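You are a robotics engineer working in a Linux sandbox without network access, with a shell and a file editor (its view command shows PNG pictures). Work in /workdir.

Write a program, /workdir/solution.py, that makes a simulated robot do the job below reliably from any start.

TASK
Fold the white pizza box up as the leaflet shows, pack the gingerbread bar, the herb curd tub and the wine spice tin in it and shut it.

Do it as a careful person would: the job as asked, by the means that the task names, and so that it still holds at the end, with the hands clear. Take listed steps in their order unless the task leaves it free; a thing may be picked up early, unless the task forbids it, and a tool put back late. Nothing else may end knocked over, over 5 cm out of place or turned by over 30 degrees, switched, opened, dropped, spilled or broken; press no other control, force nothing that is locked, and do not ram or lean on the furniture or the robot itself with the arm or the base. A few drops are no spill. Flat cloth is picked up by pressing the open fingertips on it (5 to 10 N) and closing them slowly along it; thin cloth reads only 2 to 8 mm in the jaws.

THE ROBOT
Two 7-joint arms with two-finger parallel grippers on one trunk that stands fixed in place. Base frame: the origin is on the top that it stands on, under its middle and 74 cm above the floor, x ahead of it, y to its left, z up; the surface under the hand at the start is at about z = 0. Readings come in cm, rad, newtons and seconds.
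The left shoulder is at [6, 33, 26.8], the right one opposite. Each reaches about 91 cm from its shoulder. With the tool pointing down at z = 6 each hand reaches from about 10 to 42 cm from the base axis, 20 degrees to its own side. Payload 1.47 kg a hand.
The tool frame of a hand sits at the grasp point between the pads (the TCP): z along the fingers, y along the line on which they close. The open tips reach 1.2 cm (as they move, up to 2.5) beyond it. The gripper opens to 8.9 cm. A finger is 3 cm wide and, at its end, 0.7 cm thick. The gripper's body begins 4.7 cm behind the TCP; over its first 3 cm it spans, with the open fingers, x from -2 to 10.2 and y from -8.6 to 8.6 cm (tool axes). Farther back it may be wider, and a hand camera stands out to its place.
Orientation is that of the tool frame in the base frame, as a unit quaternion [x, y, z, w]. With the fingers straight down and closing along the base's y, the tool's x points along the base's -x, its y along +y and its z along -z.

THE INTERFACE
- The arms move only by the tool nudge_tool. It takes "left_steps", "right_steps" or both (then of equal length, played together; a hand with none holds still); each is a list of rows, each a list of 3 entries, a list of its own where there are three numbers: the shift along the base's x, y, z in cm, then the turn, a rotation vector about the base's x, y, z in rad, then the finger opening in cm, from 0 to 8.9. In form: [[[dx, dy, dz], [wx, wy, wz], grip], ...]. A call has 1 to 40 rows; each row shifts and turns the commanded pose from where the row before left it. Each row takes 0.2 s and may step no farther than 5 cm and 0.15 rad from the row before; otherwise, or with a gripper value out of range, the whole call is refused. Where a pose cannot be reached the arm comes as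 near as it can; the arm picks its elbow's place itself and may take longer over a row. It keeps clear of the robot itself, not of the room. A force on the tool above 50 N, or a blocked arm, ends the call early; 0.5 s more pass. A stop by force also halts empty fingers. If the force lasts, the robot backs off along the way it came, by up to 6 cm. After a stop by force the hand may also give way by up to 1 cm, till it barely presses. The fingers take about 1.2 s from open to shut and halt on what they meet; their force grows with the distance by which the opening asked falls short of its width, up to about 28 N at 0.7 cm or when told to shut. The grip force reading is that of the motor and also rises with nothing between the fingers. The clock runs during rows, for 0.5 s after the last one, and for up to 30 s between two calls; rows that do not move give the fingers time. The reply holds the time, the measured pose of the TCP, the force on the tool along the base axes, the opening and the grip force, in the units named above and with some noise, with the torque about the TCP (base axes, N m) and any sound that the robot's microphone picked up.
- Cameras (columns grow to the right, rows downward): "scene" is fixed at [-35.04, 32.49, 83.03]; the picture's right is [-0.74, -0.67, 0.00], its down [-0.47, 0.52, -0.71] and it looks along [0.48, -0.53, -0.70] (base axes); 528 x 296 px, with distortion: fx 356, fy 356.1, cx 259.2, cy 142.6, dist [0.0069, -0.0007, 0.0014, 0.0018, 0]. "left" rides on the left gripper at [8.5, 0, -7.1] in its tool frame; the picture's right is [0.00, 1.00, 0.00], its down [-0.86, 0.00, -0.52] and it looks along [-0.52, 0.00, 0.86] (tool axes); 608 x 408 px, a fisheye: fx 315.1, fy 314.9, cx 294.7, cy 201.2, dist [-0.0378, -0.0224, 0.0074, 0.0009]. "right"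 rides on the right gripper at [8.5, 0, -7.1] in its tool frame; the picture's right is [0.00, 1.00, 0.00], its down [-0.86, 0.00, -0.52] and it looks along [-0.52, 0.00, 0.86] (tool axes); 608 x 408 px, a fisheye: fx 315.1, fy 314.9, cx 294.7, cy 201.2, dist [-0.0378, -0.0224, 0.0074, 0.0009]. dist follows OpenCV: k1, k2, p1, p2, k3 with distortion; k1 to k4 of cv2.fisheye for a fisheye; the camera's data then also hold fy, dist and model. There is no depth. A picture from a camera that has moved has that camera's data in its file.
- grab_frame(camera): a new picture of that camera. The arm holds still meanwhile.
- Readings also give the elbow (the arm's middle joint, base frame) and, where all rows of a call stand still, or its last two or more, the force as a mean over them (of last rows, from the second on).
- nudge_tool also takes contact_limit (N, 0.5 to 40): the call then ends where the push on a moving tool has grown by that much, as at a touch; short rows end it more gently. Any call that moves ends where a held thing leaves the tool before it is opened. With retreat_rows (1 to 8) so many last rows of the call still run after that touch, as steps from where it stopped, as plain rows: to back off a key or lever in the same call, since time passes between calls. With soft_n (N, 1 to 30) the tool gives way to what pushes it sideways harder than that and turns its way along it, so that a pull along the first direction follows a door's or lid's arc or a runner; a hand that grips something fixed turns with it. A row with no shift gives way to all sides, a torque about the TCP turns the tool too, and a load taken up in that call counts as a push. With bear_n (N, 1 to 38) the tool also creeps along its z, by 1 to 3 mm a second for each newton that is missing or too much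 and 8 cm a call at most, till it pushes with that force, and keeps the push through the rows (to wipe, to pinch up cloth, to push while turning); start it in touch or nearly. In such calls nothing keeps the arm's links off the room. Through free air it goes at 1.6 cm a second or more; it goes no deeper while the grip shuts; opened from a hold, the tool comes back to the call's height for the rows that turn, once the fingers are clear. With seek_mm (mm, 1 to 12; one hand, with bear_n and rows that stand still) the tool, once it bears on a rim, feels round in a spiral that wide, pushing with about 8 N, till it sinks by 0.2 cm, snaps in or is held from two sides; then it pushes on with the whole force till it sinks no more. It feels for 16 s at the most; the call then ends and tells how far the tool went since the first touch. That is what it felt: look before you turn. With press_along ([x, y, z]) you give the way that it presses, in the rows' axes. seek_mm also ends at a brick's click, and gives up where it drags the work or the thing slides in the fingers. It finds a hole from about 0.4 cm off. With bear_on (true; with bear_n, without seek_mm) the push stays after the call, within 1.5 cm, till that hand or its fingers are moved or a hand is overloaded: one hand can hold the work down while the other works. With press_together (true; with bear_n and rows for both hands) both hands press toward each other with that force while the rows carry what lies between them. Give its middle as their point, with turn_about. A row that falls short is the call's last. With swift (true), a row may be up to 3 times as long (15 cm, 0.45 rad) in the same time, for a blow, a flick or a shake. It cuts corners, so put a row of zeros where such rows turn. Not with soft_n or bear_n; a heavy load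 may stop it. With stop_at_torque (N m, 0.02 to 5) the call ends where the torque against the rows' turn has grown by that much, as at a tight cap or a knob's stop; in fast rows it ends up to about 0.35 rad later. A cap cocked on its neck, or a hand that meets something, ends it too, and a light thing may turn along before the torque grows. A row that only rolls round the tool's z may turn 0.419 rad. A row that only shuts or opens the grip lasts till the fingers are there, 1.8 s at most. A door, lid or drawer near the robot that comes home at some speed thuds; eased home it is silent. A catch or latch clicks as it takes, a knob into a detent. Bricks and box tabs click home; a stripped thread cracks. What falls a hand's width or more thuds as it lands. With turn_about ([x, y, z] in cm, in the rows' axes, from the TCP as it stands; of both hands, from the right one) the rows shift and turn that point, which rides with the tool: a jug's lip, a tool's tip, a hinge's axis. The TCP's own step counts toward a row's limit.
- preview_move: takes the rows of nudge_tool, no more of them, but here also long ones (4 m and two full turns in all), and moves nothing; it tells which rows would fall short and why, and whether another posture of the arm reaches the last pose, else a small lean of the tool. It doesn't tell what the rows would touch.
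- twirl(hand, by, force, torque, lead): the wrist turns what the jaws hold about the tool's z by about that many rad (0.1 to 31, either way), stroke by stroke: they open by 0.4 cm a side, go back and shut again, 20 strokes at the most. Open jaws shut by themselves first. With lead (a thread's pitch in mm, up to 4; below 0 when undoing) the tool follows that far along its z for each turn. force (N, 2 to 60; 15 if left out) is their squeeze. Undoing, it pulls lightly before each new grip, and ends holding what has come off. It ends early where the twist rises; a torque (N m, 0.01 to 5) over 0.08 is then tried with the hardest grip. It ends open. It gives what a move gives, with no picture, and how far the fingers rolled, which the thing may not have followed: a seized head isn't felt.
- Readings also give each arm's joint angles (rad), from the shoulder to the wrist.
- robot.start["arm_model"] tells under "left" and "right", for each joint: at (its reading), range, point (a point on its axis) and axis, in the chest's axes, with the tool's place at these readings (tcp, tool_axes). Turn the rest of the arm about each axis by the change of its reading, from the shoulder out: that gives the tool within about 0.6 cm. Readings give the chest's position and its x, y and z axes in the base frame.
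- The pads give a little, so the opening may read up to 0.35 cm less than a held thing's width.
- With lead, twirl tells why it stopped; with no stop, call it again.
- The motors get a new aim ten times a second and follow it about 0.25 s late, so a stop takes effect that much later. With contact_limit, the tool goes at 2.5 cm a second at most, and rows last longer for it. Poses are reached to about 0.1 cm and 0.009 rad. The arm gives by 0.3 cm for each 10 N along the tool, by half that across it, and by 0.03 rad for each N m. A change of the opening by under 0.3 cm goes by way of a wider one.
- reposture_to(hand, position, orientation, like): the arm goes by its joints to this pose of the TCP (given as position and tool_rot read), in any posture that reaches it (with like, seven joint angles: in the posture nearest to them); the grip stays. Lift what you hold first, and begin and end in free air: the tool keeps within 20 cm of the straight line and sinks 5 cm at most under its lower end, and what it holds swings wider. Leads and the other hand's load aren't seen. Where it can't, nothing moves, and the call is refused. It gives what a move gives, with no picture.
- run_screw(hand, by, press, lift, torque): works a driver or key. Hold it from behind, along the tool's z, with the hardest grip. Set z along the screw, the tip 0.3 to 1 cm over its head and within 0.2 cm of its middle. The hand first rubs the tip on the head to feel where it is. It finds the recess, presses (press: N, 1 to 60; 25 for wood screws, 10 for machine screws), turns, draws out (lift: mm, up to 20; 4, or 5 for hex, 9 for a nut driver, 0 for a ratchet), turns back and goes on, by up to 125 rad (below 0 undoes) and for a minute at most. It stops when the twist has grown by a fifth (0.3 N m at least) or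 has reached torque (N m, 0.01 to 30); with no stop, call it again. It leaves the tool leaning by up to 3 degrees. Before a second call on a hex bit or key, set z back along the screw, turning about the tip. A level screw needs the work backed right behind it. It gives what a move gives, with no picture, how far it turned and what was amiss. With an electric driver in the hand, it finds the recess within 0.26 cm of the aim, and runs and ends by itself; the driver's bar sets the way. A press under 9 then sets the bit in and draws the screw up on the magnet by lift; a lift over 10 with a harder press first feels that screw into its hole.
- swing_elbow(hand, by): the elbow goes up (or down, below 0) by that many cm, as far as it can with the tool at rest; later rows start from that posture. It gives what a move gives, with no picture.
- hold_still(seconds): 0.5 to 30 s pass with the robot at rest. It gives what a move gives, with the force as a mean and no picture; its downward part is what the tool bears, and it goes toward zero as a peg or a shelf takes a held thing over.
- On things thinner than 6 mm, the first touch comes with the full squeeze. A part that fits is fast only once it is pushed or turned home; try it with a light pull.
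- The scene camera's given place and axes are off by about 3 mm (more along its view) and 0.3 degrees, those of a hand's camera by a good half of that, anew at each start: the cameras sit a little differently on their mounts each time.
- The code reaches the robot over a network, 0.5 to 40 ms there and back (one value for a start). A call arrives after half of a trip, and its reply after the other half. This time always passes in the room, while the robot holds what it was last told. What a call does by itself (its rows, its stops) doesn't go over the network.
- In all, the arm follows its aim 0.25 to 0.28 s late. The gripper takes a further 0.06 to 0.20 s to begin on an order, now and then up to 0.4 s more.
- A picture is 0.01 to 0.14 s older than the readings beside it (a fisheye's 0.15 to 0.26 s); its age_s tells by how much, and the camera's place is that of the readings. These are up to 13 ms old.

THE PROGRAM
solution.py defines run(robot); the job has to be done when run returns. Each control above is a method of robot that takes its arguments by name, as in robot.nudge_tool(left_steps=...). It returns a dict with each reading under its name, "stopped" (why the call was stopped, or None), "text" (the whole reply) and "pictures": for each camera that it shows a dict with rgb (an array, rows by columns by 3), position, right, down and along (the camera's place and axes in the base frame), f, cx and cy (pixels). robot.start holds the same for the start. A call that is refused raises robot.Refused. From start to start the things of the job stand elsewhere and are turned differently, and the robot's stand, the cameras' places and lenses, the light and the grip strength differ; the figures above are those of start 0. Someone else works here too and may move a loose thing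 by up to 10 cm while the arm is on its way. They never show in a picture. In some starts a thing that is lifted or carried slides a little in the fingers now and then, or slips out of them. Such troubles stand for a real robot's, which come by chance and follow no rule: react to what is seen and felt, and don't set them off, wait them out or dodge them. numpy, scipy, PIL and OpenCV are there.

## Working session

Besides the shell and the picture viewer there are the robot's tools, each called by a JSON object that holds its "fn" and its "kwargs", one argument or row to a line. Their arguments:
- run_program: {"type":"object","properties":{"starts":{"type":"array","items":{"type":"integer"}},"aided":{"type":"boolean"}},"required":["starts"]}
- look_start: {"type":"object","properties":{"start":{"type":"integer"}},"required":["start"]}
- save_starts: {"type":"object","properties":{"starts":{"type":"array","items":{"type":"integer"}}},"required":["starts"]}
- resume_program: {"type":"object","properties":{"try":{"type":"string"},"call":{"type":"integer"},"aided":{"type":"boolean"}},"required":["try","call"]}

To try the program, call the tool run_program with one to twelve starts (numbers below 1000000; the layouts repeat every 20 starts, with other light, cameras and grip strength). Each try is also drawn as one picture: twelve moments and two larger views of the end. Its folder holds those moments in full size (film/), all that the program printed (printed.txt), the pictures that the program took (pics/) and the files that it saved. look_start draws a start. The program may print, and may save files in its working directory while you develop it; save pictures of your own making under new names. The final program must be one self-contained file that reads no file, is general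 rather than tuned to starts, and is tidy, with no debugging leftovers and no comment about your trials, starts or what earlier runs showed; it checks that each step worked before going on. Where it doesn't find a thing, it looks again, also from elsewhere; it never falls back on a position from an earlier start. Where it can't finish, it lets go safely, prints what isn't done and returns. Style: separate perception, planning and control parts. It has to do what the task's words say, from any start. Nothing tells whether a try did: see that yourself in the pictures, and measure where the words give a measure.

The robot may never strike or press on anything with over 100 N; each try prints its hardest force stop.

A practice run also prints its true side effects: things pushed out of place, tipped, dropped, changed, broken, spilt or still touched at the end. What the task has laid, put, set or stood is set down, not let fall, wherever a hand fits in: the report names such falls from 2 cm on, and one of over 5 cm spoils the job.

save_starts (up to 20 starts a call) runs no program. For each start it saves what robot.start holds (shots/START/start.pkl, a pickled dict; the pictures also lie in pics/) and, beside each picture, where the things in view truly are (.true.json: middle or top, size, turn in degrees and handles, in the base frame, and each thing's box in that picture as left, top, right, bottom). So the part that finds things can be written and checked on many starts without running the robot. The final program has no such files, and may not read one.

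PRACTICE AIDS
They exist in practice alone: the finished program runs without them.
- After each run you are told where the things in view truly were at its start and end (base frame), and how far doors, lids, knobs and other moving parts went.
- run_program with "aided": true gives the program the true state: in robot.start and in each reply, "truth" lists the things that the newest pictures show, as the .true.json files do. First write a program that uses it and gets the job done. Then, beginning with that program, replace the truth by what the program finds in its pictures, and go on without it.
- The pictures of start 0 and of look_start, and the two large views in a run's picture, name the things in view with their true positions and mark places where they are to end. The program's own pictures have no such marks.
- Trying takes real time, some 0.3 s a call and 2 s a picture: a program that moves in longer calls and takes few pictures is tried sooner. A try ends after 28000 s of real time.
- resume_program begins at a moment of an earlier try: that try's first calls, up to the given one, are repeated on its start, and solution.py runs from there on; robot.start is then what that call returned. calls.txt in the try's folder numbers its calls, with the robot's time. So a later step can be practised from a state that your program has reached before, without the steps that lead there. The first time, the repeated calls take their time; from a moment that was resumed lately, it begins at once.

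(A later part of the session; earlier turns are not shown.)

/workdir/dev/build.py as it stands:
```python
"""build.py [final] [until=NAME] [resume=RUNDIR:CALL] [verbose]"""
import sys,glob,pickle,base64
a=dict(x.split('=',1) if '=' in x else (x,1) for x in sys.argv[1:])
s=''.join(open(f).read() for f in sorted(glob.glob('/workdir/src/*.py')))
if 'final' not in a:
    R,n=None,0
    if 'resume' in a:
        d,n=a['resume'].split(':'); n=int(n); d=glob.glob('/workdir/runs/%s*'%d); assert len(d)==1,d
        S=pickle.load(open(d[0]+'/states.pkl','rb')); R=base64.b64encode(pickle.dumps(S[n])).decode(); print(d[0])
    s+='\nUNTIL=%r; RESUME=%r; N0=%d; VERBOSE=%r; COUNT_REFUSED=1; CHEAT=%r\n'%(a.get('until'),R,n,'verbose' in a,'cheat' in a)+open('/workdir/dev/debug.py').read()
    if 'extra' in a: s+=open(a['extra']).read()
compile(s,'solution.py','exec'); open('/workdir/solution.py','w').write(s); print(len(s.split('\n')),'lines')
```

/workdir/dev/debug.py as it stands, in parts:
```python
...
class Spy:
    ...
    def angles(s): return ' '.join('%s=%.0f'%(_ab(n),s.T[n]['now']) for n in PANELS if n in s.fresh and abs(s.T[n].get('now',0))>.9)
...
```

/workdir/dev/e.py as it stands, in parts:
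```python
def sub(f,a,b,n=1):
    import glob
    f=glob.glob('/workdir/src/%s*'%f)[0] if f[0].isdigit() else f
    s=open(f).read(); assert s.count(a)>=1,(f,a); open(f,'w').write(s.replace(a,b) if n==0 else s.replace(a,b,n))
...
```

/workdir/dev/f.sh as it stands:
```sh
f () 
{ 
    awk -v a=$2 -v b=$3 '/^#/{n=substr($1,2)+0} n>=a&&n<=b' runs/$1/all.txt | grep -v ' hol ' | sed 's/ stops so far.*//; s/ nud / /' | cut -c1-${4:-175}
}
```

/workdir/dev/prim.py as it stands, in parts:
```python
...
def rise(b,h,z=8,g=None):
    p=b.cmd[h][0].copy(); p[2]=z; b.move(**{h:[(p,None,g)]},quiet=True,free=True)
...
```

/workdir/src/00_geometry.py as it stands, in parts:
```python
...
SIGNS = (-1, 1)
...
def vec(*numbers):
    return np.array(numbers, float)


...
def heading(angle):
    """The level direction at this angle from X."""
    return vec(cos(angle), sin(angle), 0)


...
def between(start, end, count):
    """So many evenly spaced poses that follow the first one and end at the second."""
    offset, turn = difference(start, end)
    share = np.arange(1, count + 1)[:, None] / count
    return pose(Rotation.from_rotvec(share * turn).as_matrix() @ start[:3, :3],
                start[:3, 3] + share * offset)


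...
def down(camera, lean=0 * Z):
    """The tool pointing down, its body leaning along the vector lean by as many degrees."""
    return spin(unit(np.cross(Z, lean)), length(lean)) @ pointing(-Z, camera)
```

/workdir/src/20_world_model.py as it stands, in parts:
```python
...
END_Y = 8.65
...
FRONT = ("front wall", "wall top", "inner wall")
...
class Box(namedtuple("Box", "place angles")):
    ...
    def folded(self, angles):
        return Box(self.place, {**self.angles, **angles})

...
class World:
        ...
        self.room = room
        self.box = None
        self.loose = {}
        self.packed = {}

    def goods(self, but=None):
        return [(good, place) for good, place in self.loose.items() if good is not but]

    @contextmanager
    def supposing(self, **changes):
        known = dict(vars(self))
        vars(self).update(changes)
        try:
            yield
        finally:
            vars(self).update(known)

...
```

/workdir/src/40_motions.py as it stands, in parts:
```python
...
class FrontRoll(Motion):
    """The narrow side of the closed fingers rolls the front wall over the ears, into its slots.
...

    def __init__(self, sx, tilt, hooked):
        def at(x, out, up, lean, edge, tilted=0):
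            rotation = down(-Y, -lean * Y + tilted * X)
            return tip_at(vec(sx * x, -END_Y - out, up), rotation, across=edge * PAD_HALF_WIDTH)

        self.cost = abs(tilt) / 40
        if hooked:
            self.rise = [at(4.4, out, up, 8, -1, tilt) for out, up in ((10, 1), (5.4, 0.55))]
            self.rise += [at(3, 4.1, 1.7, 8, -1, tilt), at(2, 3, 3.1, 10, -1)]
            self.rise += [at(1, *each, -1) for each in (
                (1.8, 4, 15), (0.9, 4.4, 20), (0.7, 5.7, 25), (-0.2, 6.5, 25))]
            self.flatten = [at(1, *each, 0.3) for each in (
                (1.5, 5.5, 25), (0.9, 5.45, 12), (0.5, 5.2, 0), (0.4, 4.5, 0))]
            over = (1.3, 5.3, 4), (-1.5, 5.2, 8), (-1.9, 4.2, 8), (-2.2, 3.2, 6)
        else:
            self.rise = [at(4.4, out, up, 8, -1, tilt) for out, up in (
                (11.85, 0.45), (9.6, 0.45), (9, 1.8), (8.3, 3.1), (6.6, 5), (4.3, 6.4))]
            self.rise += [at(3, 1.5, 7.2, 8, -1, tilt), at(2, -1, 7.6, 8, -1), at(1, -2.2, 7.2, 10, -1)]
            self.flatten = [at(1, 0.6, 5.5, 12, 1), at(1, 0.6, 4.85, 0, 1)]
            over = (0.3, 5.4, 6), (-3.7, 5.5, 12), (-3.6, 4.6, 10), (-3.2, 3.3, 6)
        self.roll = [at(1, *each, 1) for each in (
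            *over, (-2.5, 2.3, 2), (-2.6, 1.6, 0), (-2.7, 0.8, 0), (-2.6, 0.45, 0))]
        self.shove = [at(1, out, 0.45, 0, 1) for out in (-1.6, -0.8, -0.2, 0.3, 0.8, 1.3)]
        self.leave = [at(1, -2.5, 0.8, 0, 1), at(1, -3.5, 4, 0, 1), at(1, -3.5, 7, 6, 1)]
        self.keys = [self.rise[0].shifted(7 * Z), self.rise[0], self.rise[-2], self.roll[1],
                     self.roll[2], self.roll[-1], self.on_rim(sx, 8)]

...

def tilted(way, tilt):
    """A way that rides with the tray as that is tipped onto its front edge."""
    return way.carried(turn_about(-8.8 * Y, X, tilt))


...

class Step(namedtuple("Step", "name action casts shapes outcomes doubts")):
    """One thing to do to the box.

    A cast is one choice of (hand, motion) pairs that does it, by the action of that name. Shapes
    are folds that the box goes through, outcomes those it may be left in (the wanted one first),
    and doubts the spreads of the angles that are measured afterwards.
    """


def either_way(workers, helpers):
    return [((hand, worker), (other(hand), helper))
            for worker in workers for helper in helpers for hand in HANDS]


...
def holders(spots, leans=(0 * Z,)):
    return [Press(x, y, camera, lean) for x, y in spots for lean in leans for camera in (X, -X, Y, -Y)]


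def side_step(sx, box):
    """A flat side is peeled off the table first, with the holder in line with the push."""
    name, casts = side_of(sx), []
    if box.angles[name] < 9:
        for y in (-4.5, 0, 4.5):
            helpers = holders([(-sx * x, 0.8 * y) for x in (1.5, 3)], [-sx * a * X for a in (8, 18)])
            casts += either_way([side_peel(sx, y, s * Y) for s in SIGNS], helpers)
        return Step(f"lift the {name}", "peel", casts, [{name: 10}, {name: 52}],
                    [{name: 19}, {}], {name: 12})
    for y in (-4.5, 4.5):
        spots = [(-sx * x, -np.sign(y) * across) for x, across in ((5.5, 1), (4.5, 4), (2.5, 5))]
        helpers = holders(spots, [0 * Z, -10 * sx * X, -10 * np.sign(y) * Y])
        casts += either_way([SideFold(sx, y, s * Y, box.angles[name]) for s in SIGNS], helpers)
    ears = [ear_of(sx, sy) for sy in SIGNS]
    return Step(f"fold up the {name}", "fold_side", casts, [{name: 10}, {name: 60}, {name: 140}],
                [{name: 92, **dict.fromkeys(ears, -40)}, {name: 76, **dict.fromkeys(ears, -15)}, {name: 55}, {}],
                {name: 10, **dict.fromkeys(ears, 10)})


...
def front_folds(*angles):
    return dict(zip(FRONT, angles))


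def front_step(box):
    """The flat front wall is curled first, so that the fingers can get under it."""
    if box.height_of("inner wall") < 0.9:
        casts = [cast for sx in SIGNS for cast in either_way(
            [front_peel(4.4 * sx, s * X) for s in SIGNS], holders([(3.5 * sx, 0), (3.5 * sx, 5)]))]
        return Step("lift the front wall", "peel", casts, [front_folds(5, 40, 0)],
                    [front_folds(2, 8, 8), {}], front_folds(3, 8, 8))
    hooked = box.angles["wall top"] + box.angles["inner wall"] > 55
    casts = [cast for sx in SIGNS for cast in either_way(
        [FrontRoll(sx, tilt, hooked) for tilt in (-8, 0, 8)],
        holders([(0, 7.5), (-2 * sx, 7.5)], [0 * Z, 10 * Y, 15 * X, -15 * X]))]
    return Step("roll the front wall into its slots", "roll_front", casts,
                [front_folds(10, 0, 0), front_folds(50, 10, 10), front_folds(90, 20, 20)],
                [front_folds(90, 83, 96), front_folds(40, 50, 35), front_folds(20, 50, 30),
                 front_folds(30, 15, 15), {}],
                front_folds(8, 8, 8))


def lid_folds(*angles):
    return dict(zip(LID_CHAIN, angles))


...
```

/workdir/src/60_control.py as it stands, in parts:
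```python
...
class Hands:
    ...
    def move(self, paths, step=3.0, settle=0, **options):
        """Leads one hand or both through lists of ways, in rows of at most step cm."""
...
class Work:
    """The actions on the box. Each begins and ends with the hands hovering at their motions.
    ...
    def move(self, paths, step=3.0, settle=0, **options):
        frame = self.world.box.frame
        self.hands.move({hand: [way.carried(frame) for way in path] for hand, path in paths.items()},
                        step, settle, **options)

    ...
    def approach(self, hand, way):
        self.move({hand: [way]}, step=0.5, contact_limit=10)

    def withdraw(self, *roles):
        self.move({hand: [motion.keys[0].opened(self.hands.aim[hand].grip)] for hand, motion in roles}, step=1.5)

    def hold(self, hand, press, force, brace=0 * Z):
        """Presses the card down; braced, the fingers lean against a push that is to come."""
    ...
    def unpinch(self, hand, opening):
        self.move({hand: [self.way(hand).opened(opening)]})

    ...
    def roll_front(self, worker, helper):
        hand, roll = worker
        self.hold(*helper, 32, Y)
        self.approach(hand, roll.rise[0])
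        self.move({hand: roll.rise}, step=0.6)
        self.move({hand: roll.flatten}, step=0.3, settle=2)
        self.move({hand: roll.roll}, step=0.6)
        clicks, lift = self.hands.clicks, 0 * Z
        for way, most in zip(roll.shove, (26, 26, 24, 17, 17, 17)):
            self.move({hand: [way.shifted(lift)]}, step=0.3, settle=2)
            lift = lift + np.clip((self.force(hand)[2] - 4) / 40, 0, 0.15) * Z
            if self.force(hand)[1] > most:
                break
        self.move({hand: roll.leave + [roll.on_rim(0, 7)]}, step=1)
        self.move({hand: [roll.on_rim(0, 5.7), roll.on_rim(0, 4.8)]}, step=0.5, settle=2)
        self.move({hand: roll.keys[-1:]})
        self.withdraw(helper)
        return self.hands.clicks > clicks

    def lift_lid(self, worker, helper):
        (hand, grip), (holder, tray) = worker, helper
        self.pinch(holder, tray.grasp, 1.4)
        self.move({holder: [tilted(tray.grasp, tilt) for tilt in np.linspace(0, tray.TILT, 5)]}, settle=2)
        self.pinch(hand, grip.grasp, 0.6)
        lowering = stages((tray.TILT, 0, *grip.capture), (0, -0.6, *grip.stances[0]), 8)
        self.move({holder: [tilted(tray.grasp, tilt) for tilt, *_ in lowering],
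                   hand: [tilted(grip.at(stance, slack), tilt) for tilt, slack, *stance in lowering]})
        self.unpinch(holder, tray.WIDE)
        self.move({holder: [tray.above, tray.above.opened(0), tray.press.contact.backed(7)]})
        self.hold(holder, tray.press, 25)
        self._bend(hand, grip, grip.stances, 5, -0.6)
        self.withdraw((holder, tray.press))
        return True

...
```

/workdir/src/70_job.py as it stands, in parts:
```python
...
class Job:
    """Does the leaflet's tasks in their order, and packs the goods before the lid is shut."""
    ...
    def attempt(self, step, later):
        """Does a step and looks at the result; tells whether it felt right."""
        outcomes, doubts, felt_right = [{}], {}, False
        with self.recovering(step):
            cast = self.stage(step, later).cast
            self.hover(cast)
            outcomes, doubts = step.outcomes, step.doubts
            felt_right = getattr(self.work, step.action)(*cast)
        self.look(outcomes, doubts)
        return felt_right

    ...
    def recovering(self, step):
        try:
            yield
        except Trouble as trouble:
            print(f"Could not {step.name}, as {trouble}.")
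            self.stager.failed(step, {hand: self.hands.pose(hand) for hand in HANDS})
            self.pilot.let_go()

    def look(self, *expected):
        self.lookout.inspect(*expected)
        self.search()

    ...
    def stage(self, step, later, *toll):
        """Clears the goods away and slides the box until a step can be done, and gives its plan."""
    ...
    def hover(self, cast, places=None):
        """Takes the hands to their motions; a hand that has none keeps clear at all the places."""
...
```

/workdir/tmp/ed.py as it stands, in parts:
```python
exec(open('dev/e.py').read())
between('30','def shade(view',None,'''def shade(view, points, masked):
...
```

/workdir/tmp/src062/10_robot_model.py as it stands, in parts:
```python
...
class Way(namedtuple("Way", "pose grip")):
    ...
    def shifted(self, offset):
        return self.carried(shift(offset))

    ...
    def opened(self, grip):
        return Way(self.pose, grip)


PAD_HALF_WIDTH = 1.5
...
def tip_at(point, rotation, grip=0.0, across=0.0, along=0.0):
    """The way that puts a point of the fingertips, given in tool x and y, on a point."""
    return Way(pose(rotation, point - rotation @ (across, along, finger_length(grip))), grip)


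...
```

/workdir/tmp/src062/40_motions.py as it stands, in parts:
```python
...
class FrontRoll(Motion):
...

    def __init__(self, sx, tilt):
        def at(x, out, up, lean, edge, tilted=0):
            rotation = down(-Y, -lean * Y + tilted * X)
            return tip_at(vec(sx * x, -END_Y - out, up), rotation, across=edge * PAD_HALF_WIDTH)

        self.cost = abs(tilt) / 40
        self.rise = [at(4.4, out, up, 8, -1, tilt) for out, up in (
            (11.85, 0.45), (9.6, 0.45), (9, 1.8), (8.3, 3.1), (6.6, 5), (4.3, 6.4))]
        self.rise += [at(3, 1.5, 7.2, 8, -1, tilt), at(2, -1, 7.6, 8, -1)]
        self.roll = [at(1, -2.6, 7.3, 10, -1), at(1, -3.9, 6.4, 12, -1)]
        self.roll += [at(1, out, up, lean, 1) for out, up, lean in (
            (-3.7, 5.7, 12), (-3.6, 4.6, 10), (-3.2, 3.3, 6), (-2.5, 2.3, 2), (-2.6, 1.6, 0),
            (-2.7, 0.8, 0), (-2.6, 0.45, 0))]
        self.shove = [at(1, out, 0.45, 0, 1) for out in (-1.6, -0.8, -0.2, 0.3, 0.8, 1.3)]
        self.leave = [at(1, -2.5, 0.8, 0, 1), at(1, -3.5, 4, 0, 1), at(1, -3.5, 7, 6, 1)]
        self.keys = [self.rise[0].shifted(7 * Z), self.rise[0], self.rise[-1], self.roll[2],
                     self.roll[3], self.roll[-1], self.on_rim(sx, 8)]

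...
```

```bash
cd /workdir; python3 - <<'E'
exec(open('dev/e.py').read())
between('40',"    def __init__(self, sx, tilt, hooked):","        self.shove = ","""    def __init__(self, sx, tilt):
        def at(x, out, up, lean, edge, tilted=0):
            rotation = down(-Y, -lean * Y + tilted * X)
            return tip_at(vec(sx * x, -END_Y - out, up), rotation, across=edge * PAD_HALF_WIDTH)

        self.cost = abs(tilt) / 40
        self.rise = [at(4.4, out, up, 8, -1, tilt) for out, up in (
            (11.85, 0.55), (9.6, 0.5), (9, 1.8), (8.3, 3.1), (6.6, 5), (4.3, 6.4))]
        self.rise += [at(3, 1.5, 7.2, 8, -1, tilt), at(2, -1, 7.6, 8, -1), at(1, -2.2, 7.2, 10, -1)]
        self.flatten = [at(1, 0.6, 5.5, 12, 1), at(1, 0.6, 4.85, 0, 1)]
        self.roll = [at(1, out, up, lean, 1) for out, up, lean in (
            (0.3, 5.4, 6), (-3.7, 5.5, 12), (-3.6, 4.6, 10), (-3.2, 3.3, 6), (-2.5, 2.3, 2), (-2.6, 1.6, 0),
            (-2.7, 0.8, 0), (-2.6, 0.45, 0))]
""")
between('40',"        self.keys = [self.rise[0].shifted(7 * Z), self.rise[0], self.rise[-2], self.roll[1],","def tilted(way, tilt):",'''        self.rim = on_rim(-Y)
        self.keys = [self.rise[0].shifted(7 * Z), self.rise[0], self.rise[-2], self.roll[1],
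                     self.roll[2], self.roll[-1], self.rim.shifted(3 * Z)]


class FrontPinch(Motion):
    """Shuts a front wall that has sprung back half rolled.

    The outer finger stands it up, the inner one folds it over the ears, and both draw it down.
    """

    touches = FrontRoll.touches
    RIDGE = 5.6

    def __init__(self, camera, now):
        def at(out, up, grip, lean):
            rotation = down(camera, -lean * Y)
            along = -np.sign(rotation[1, 1]) * grip / 2
            return tip_at(vec(0, -END_Y - out, up), rotation, grip, along=along)

        ridge = [self.RIDGE * heading(angle) for angle in np.linspace(min(now, 60) - 10, 90, 6)]
        self.rise = [at(out + 0.1 + 1.2 * (index == 0), max(up - 1.4, 0.5), 8.9, 6)
                     for index, (out, up, _) in enumerate(ridge[:1] + ridge)]
        self.fold = [at(0.05, 4.5, grip, 16) for grip in (8.9, 7.5, 6, 5, 4, 3.2)]
        self.fold += [at(0.1, 3.3, 3.2, 8), *(at(0.15, 1.8, grip, 0) for grip in (3, 2.3, 1.6, 1))]
        self.grasp = self.fold[-1].opened(0)
        self.rim = on_rim(camera)
        self.keys = [self.rise[0].shifted(8 * Z), self.rise[0], self.fold[0], self.fold[5], self.fold[-4],
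                     self.rim.shifted(3 * Z)]


def on_rim(camera):
    """Closed fingers that press the rolled front wall home."""
    return tip_at(vec(0, -8.2, 4.8), down(camera))


''')
between('40',"    hooked = box.angles[","def lid_folds(",'''    leans = [0 * Z, 10 * Y, 15 * X, -15 * X]
    if box.angles["wall top"] + box.angles["inner wall"] < 75:
        name, action = "roll the front wall into its slots", "roll_front"
        casts = [cast for sx in SIGNS for cast in either_way(
            [FrontRoll(sx, tilt) for tilt in (-8, 0, 8)], holders([(0, 7.5), (-2 * sx, 7.5)], leans))]
    else:
        name, action = "pinch the front wall into its slots", "pinch_front"
        casts = either_way([FrontPinch(s * X, box.angles["front wall"]) for s in SIGNS],
                           holders([(0, 7.5), (0, 11)], leans))
    return Step(name, action, casts, [front_folds(10, 0, 0), front_folds(50, 10, 10), front_folds(90, 20, 20)],
                [front_folds(90, 83, 96), front_folds(45, 28, 72), front_folds(20, 28, 72),
                 front_folds(40, 50, 35), front_folds(30, 15, 15), {}],
                front_folds(8, 8, 8), FRONT)


''')
between('40','class Step(namedtuple(','def either_way(','''class Step(namedtuple("Step", "name action casts shapes outcomes doubts lifted", defaults=[()])):
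    """One thing to do to the box.

    A cast is one choice of (hand, motion) pairs that does it, by the action of that name. Shapes
    are folds that the box goes through, outcomes those it may be left in (the wanted one first),
    and doubts the spreads of the angles that are measured afterwards. Lifted are the panels that
    the step needs to stand a little off the table.
    """

    def after_a_miss(self, box):
        """A slight lift hardly shows from above, so panels that the fingers have missed count as flat."""
        slight = sum(box.angles[name] for name in self.lifted) < 40
        return box.folded(dict.fromkeys(self.lifted, 0)) if slight else box


''')
sub('40',"""                {name: 10, **dict.fromkeys(ears, 10)})""","""                {name: 10, **dict.fromkeys(ears, 10)}, [name])""")
between('60',"        self.move({hand: roll.leave + [roll.on_rim(0, 7)]}","    def lift_lid(",'''        self.move({hand: roll.leave}, step=1)
        self._press_home(hand, roll.rim)
        self.withdraw(helper)
        return self.hands.clicks > clicks

    def pinch_front(self, worker, helper):
        hand, pinch = worker
        self.hold(*helper, 18)
        self.approach(hand, pinch.rise[0])
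        self.move({hand: pinch.rise}, step=0.6)
        self.move({hand: pinch.fold}, step=0.3)
        clicks = self.hands.clicks
        self.pinch(hand, pinch.grasp, 1.6)
        self.move({hand: [pinch.grasp.shifted(-0.8 * Z), pinch.grasp.shifted(-0.4 * Z)]}, step=0.15, settle=2)
        self.unpinch(hand, 2.2)
        self.move({hand: [pinch.grasp.shifted(5 * Z).opened(2.2), pinch.grasp.shifted(5 * Z)]}, step=1)
        self._press_home(hand, pinch.rim)
        self.withdraw(helper)
        return self.hands.clicks > clicks

    def _press_home(self, hand, rim):
        self.move({hand: [rim.shifted(2.2 * Z)]}, step=1)
        self.move({hand: [rim.shifted(0.9 * Z), rim]}, step=0.5, settle=2)
        self.move({hand: [rim.shifted(3 * Z)]})

''')
between('70','        outcomes, doubts, felt_right = [{}], {}, False','    @contextmanager','''        outcomes, doubts, felt_right, missed = [{}], {}, False, False
        with self.recovering(step):
            cast = self.stage(step, later).cast
            self.hover(cast)
            outcomes, doubts = step.outcomes, step.doubts
            felt_right = getattr(self.work, step.action)(*cast)
            missed = not felt_right
        self.look(outcomes, doubts)
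        if missed:
            self.world.box = step.after_a_miss(self.world.box)
        return felt_right

''')
E
grep -n "def heading" -A3 src/00_geometry.py; grep -n "def locked" -A8 src/20_world_model.py; grep -n "UNTIL" -B3 -A12 dev/debug.py | sed -n 1,60p
cat > tmp/x_roll.py <<'E'
_mv=Work.move
def _split(self,paths,step=3.0,settle=0,**o):
    if len(paths)==1 and len(list(paths.values())[0])>3 and step in (0.6,0.3):
        (h,p),=paths.items()
        for w in p: _mv(self,{h:[w]},step,0,**o)
    else: _mv(self,paths,step,settle,**o)
#Work.move=_split
Job.TRIES=1
E
sed -i 's/^#Work.move/Work.move/' tmp/x_roll.py; python3 dev/build.py verbose resume=079_start203:290 "until=lift the lid" extra=tmp/x_roll.py
```

```text
69:def heading(angle):
70-    """The level direction at this angle from X."""
71-    return vec(cos(angle), sin(angle), 0)
72-
115:    def locked(self):
116-        return sum(map(self.angles.get, FRONT)) > 245
117-
118-    def settled(self):
119-        """Squares the folds that others hold in place.
120-
121-        The front wall in its slots holds the sides, and a steep flap under a shut lid is inside.
122-        """
123-        if not self.locked:
56-@_wrap(Job,'attempt')
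57-def _(old,self,step,later):
58-    _snapshot(self)
59:    if UNTIL and UNTIL in step.name: raise _Enough
60-    log('==',step.name,'t%.0f'%self.hands.reading['time_s']); r=old(self,step,later)
61-    if not r: log('NOT felt right')
62-    return r
63-@_wrap(Job,'pack')
64-def _(old,self,good):
65-    _snapshot(self)
66:    if UNTIL=='pack': raise _Enough
67-    log('== pack',good.name); old(self,good); log('  at',self.world.packed[good])
68-@_wrap(Stager,'plan')
69-def _(old,self,step,later,may,*a):
70-    p=old(self,step,later,may,*a)
71-    d=lambda cast:' '.join(h[0].upper()+':'+type(m).__name__ for h,m in cast)
72-    if p.slide: log('  slide',d(p.slide.cast),'to',p.slide.places[-1],'c%.1f+%.1f'%(p.slide.cost,p.cost-p.slide.cost),[g.name for g in p.in_the_way] or '')
73-    elif p.cost>4 or p.in_the_way or VERBOSE: log('  cast',d(p.cast),'c%.1f'%p.cost,[g.name for g in p.in_the_way] or '')
74-    return p
75-@_wrap(Work,'take')
76-def _(old,self,good,c):
77-    p=c.grasp.pose[:2,3]
78-    log('  carry',good.name,c.pick.hand,c.pick.turn,c.pick.pitch,'c%.1f'%c.cost,p,'to',c.goal,('true %s'%SPY.place(good.name)) if good.name in SPY.T else '')
/workdir/runs/079_start203
2969 lines
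```

{"fn": "resume_program", "kwargs": {
  "try": "079_start203",
  "call": 290,
  "aided": true
}}

```text
start 203: the program ran to its end; ended at 642 s after 44 calls; force stops 0; side effects: none; picture: runs/081_start203/film.png
truly, at the start (base frame, cm): white pizza box middle [15.5, 2.5, 0.2], turned 175.0 degrees; gingerbread bar middle [37.1, -32.1, 1.0], turned 88.0 degrees; white pizza box inside top [15.4, 2.3, 0.3], turned 175.0 degrees; herb curd tub middle [19.5, 32.9, 1.3], turned 161.0 degrees; wine spice tin middle [31.3, 21.9, 1.1], turned -53.0 degrees; leaflet middle [49.0, 5.0, 13.3], turned -87.0 degrees; white pizza box left back ear middle [25.0, -9.3, 0.2], turned to 0.0 degrees (shut 90.0, open 0.0); white pizza box left side middle [26.0, 1.6, 0.2], turned to 0.0 degrees (shut 90.0, open 0.0); white pizza box left lid wing middle [23.2, -20.1, 0.2], turned to 0.0 degrees (shut 90.0, open 0.0); white pizza box left front ear middle [26.9, 12.8, 0.2], turned to -0.0 degrees (shut 90.0, open 0.0); white pizza box back wall middle [14.5, -8.5, 0.2], turned to -0.0 degrees (shut 90.0, open 0.0); white pizza box inner wall middle [16.8, 19.0, 0.2], turned to 0.0 degrees (shut 90.0, open 0.0); white pizza box lid middle [13.7, -19.0, 0.2], turned to 0.0 degrees (shut 90.0, open 0.0); white pizza box wall top middle [16.6, 16.3, 0.2], turned to -0.0 degrees (shut 90.0, open 0.0); white pizza box front wall middle [16.4, 13.6, 0.2], turned to -0.0 degrees (shut 90.0, open 0.0)
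truly, at the end (base frame, cm): white pizza box middle [26.5, -4.3, 0.2], turned 165.0 degrees; gingerbread bar middle [37.1, -32.1, 1.0], turned 88.0 degrees; white pizza box inside top [26.5, -4.5, 0.3], turned 165.0 degrees; herb curd tub middle [19.5, 32.9, 1.3], turned 161.0 degrees; wine spice tin middle [31.3, 21.9, 1.1], turned -53.0 degrees; white pizza box inner wall middle [29.1, 5.0, 5.5], turned to 75.5 degrees (shut 90.0, open 0.0); white pizza box right side middle [18.7, -2.1, 2.6], turned to 90.6 degrees (shut 90.0, open 0.0); white pizza box right front ear middle [23.8, 5.2, 2.5], turned to 87.7 degrees (shut 90.0, open 0.0); white pizza box wall top middle [29.7, 7.1, 4.2], turned to 30.8 degrees (shut 90.0, open 0.0); white pizza box left lid wing middle [29.9, -28.0, 0.2], turned to 0.0 degrees (shut 90.0, open 0.0); white pizza box front wall middle [29.2, 5.5, 2.0], turned to 50.4 degrees (shut 90.0, open 0.0); white pizza box right back ear middle [19.0, -11.2, 2.5], turned to 82.8 degrees (shut 90.0, open 0.0); white pizza box lid middle [20.8, -25.1, 0.2], turned to -0.0 degrees (shut 90.0, open 0.0); white pizza box lid flap middle [18.1, -34.9, 0.2], turned to 0.0 degrees (shut 90.0, open 0.0); white pizza box left front ear middle [33.8, 2.5, 2.5], turned to 87.6 degrees (shut 90.0, open 0.0); white pizza box left back ear middle [29.5, -14.1, 2.5], turned to 82.6 degrees (shut 90.0, open 0.0)
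truly, parts that move: white pizza box left back ear turns from 90 (shut) to 0 (open) degrees: 0 at the start, 0 to 82.7 on the way, 82.6 at the end; white pizza box left side turns from 90 (shut) to 0 (open) degrees: 0 at the start, 0 to 90.6 on the way, 90.5 at the end; white pizza box left lid wing turns from 90 (shut) to 0 (open) degrees: 0 at the start, 0 to 0 on the way, 0 at the end; white pizza box left front ear turns from 90 (shut) to 0 (open) degrees: -0 at the start, -0 to 90 on the way, 87.6 at the end; white pizza box back wall turns from 90 (shut) to 0 (open) degrees: -0 at the start, -0 to 0.3 on the way, 0 at the end; white pizza box inner wall turns from 90 (shut) to 0 (open) degrees: 0 at the start, 0 to 128.6 on the way, 75.5 at the end; white pizza box lid turns from 90 (shut) to 0 (open) degrees: 0 at the start, -0.3 to 0 on the way, -0 at the end; white pizza box wall top turns from 90 (shut) to 0 (open) degrees: -0 at the start, -0 to 58.5 on the way, 30.8 at the end
Stopped, as rolling the front wall does not succeed. Not done: rolling the front wall, folding the back wall, folding the flap, folding the left wing, folding the right wing, packing the gingerbread bar, packing the herb curd tub, packing the wine spice tin, tucking the lid in, pressing the lid shut.
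```

```bash
cd /workdir; . dev/f.sh; f 081_start203 290 360 190 | sed 's/ R(.*) d(/ d(/; s/ LBE=8.//; s/ RBE=8.//'
```

```text
#291 583 rep L(0.04 -10.36 8.36) w0.00 F(0 0 -0) q[ 0.8 -0.2  0.   2.7  0.2  0.6  0.4] d(0.0 0.2 0)  
#292 584 L(0.04 -10.51 9.58) w8.88 F(1 0 -0) d(0.0 0.2 0) FW=46 IW=75 LS=90 LFE=87 RS=90 RFE=87 
#293 588 rep R(-2.05 7.57 8.37) w0.04 F(-0 -0 -0) q[ 0.6 -0.3  0.   2.7  0.3  0.9  0.7] d(0.0 0.2 0)  
#298 593 d(0.0 0.2 0) FW=46 WT=26 IW=75 LS=90 LFE=87 RS=90 RFE=87 
#299 595 d(0.0 0.2 0) FW=46 WT=26 IW=75 LS=90 LFE=87 RS=90 RFE=87 
#300 596 d(-0.1 0.2 0) FW=46 WT=26 IW=75 LS=90 LFE=87 RS=90 RFE=87 
#301 600 L(-0.04 -10.56 1.65) w8.88 F(-0 1 -0) d(-0.1 0.2 0) FW=46 WT=26 IW=75 LS=90 LFE=87 RS=90 RFE=87 
#302 601 L(-0.04 -10.56 1.67) w8.88 F(0 -0 0) d(-0.1 0.2 0) FW=46 WT=26 IW=75 LS=90 LFE=87 RS=90 RFE=87 
#303 602 L(-0.02 -9.31 1.67) w8.88 F(-1 1 0) d(-0.1 0.2 0) FW=46 WT=26 IW=75 LS=90 LFE=87 RS=90 RFE=87 
#304 603 L(0.03 -8.64 2.66) w8.88 F(0 0 1) d(-0.1 0.2 0) FW=46 WT=26 IW=75 LS=90 LFE=87 RS=90 RFE=87 
#305 604 L(0.07 -7.78 3.48) w8.88 F(0 0 -1) d(-0.1 0.2 0) FW=46 WT=26 IW=75 LS=90 LFE=87 RS=90 RFE=87 
#306 606 L(0.05 -6.69 4.12) w8.88 F(-0 -0 1) d(-0.1 0.2 0) FW=58 WT=26 IW=75 LS=90 LFE=88 RS=90 RFE=88 
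#307 607 L(0.03 -5.54 4.53) w8.88 F(1 -1 1) d(-0.1 0.2 0) FW=72 WT=26 IW=75 LS=90 LFE=89 RS=90 RFE=89 
#308 608 L(0.07 -4.25 4.63) w8.88 F(-1 -2 -1) d(-0.1 0.2 0) FW=88 WT=26 IW=75 LS=90 LFE=90 RS=90 RFE=90 
#309 609 L(-0.08 -4.43 5.70) w8.88 F(-1 -1 -1) d(-0.1 0.2 0) FW=88 WT=26 IW=75 LS=90 LFE=90 RS=90 RFE=90 
#310 610 L(-0.04 -5.08 5.41) w7.51 F(-1 -2 -0) d(-0.1 0.2 0) FW=88 WT=26 IW=75 LS=90 LFE=90 RS=90 RFE=90 
#311 611 L(-0.01 -5.85 5.30) w6.05 F(0 -2 0) d(-0.1 0.2 0) FW=87 WT=26 IW=75 LS=90 LFE=90 RS=90 RFE=90 
#312 612 L(-0.01 -6.37 5.14) w4.95 F(-1 -1 -0) d(-0.1 0.2 0) FW=87 WT=26 IW=75 LS=90 LFE=90 RS=90 RFE=90 
#313 613 L(0.02 -6.83 5.00) w4.00 F(0 -1 -1) d(-0.1 0.2 0) FW=87 WT=26 IW=75 LS=90 LFE=90 RS=90 RFE=90 
#314 615 L(0.02 -7.18 4.91) w3.25 F(-0 -2 0) d(-0.1 0.2 0) FW=87 WT=26 IW=75 LS=90 LFE=90 RS=90 RFE=90 
#315 616 L(-0.01 -7.17 3.47) w3.25 F(1 -1 2) d(-0.1 0.2 0) FW=86 WT=32 IW=95 LS=90 LFE=89 RS=90 RFE=89 
#316 618 L(0.06 -7.33 1.77) w2.98 F(-0 1 2) d(-0.1 0.2 0) FW=88 WT=37 IW=113 LS=90 LFE=90 RS=90 RFE=90 
#317 619 L(0.10 -7.52 1.70) w2.32 F(-0 3 -1) d(-0.1 0.2 0) FW=89 WT=37 IW=120 LS=90 LFE=90 RS=90 RFE=90 
#318 620 L(0.01 -7.90 1.79) w1.71 F(-1 4 -1) d(-0.1 0.2 0) FW=90 WT=37 IW=129 LS=90 LFE=90 RS=90 RFE=90 
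#319 621 L(0.01 -8.16 1.81) w1.33 F(-2 5 -0) d(-0.1 -0.0 0) FW=91 WT=44 IW=127 LS=90 LFE=90 RS=90 RFE=90 
#320 622 L(0.02 -8.19 1.81) w1.31 F(-1 3 -1) d(-0.1 -0.0 0) FW=91 WT=47 IW=126 LS=90 LFE=90 RS=90 RFE=90 
#321 623 L(0.04 -8.35 1.78) w0.96 F(-2 1 -0) d(-0.1 -0.0 0) FW=91 WT=54 IW=124 LS=90 LFE=90 RS=90 RFE=90 
#322 626 L(0.03 -8.35 1.76) w0.90 F(5 -4 11) d(-0.1 -0.0 0) FW=91 WT=58 IW=121 LS=91 LFE=90 RS=91 RFE=90 
#323 628 L(0.02 -8.31 1.80) w2.26 F(-0 2 2) d(-0.1 -0.0 0) FW=90 WT=49 IW=117 LS=90 LFE=90 RS=91 RFE=90 
#324 630 L(0.04 -8.36 6.80) w0.00 F(-1 -0 -0) d(-0.2 -0.1 0) FW=52 WT=31 IW=76 LS=90 LFE=88 RS=91 RFE=88 
#325 631 L(-0.02 -8.26 6.94) w0.00 F(-0 -0 1) d(-0.2 -0.1 0) FW=52 WT=31 IW=76 LS=90 LFE=88 RS=91 RFE=88 
#326 633 L(-0.05 -8.15 5.08) w0.00 F(0 -1 6) d(-0.2 -0.1 0) FW=50 WT=34 IW=90 LS=90 LFE=88 RS=91 RFE=88 
#327 634 L(-0.02 -8.16 7.79) w0.00 F(-1 0 0) d(-0.2 -0.1 0) FW=50 WT=31 IW=76 LS=90 LFE=88 RS=91 RFE=88 
#328 636 d(-0.1 0.1 0) FW=50 WT=31 IW=76 LS=90 LFE=88 RS=91 RFE=88 
#329 638 rep L(10.69 -3.78 34.68) w0.00 F(0 0 1) q[ 1.3 -1.   0.   2.6 -0.2  1.   1.5] d(-0.1 0.1 0)  
#330 641 rep R(-7.98 25.60 34.62) w0.04 F(-0 0 -0) q[-0.4 -0.5  0.   2.1  0.3  2.   2.8] d(-0.1 0.1 0)  
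>>>   saw [ 26.6  -4.2 164.8] FW=42(50) WT=44(31) IW=73(76)
>>> NOT felt right
>>> !! Stopped, as rolling the front wall does not succeed. Not done: rolling the front wall, folding the back wall, folding the flap, folding the left wing, folding the right wing, packing 
>>> END cpu 51 real 126 FW=50 WT=31 IW=76 LFE=88 RS=91 RFE=88
```

```bash
cd /workdir && ls src dev tmp/*.py && grep -n "class FrontPinch" -A75 src/40_motions.py
```

```text
tmp/ed.py
tmp/final_v1.py
tmp/final_v2.py
tmp/hv.py
tmp/overview.py
tmp/q.py
tmp/run.py
tmp/survey.py
tmp/t.py
tmp/t1.py
tmp/t10.py
tmp/t11.py
tmp/t12.py
tmp/t13.py
tmp/t14.py
tmp/t15.py
tmp/t16.py
tmp/t17.py
tmp/t2.py
tmp/t3.py
tmp/t4.py
tmp/t5.py
tmp/t6.py
tmp/t7.py
tmp/t8.py
tmp/t9.py
tmp/x1.py
tmp/x_roll.py

dev:
base0.py
build.py
c.sh
crops.py
debug.py
ds.py
e.py
evb.py
evf.py
evg.py
f.sh
l.sh
layouts.py
lg.sh
lib.py
m.sh
mk.sh
mock.py
mont.py
ov.py
per1.py
pic.py
plan1.py
prim.py
rd.py
sab.py
show.py
viz.py
where.py

src:
00_geometry.py
10_robot_model.py
20_world_model.py
30_perception.py
40_motions.py
50_planner.py
60_control.py
70_job.py
165:class FrontPinch(Motion):
166-    """Shuts a front wall that has sprung back half rolled.
167-
168-    The outer finger stands it up, the inner one folds it over the ears, and both draw it down.
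169-    """
170-
171-    touches = FrontRoll.touches
172-    RIDGE = 5.6
173-
174-    def __init__(self, camera, now):
175-        def at(out, up, grip, lean):
176-            rotation = down(camera, -lean * Y)
177-            along = -np.sign(rotation[1, 1]) * grip / 2
178-            return tip_at(vec(0, -END_Y - out, up), rotation, grip, along=along)
179-
180-        ridge = [self.RIDGE * heading(angle) for angle in np.linspace(min(now, 60) - 10, 90, 6)]
181-        self.rise = [at(out + 0.1 + 1.2 * (index == 0), max(up - 1.4, 0.5), 8.9, 6)
182-                     for index, (out, up, _) in enumerate(ridge[:1] + ridge)]
183-        self.fold = [at(0.05, 4.5, grip, 16) for grip in (8.9, 7.5, 6, 5, 4, 3.2)]
184-        self.fold += [at(0.1, 3.3, 3.2, 8), *(at(0.15, 1.8, grip, 0) for grip in (3, 2.3, 1.6, 1))]
185-        self.grasp = self.fold[-1].opened(0)
186-        self.rim = on_rim(camera)
187-        self.keys = [self.rise[0].shifted(8 * Z), self.rise[0], self.fold[0], self.fold[5], self.fold[-4],
188-                     self.rim.shifted(3 * Z)]
189-
190-
191-def on_rim(camera):
192-    """Closed fingers that press the rolled front wall home."""
193-    return tip_at(vec(0, -8.2, 4.8), down(camera))
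194-
195-
196-def tilted(way, tilt):
197-    """A way that rides with the tray as that is tipped onto its front edge."""
198-    return way.carried(turn_about(-8.8 * Y, X, tilt))
199-
200-
201-class SideGrip(Motion):
202-    """Pinches an upright side from above, to slide the box."""
203-
204-    def __init__(self, sx, y, camera):
205-        self.grasp = tip_at(vec(sx * SIDE_X, y, 2.2), down(camera))
206-        self.keys = [self.grasp.shifted(6 * Z).opened(3.5), self.grasp.opened(3.5)]
207-        self.touches = [side_of(sx)]
208-        self.cost = abs(y) / 20
209-
210-
211-class TrayTilt(Motion):
212-    """Pinches the front wall to tip the tray, which lifts the flap, and then holds the base."""
213-
214-    TILT = 20
215-    WIDE = 7.0
216-
217-    def __init__(self, sx, camera):
218-        fingers = -cos(10) * Z - sin(10) * sx * X
219-        self.grasp = tip_at(vec(4.5 * sx, -8.3, 1.6), pointing(fingers, camera))
220-        self.above = self.grasp.shifted(8 * Z).opened(self.WIDE)
221-        self.press = Press(0, 0, camera, 4 * Y)
222-        self.keys = [self.above.opened(3.5), self.grasp.opened(self.WIDE), tilted(self.grasp, self.TILT),
223-                     self.press.contact]
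224-        self.touches = FrontRoll.touches
225-
226-
227-class FlapGrip(Motion):
228-    """Pinches the flap from its free edge, and with it sets the back wall, the lid and the flap.
229-
230-    A stance is the three angles. The hand is skewed sideways, so that it passes the other one.
231-    """
232-
233-    touches = ["lid", "flap", wing_of(-1), wing_of(1)]
234-
235-    def __init__(self, skew, camera, capture, stances, tilt=0):
236-        self.skew, self.camera, self.stances, self.tilt = skew, camera, stances, tilt
237-        self.opening = 7.0 if tilt else 5.0
238-        self.capture = capture
239-        self.grasp = tilted(self.at(capture), tilt)
240-        self.cost = abs(abs(skew) - 25) / 30 + 2 * (tilt > 0 and abs(skew) > 25)
```

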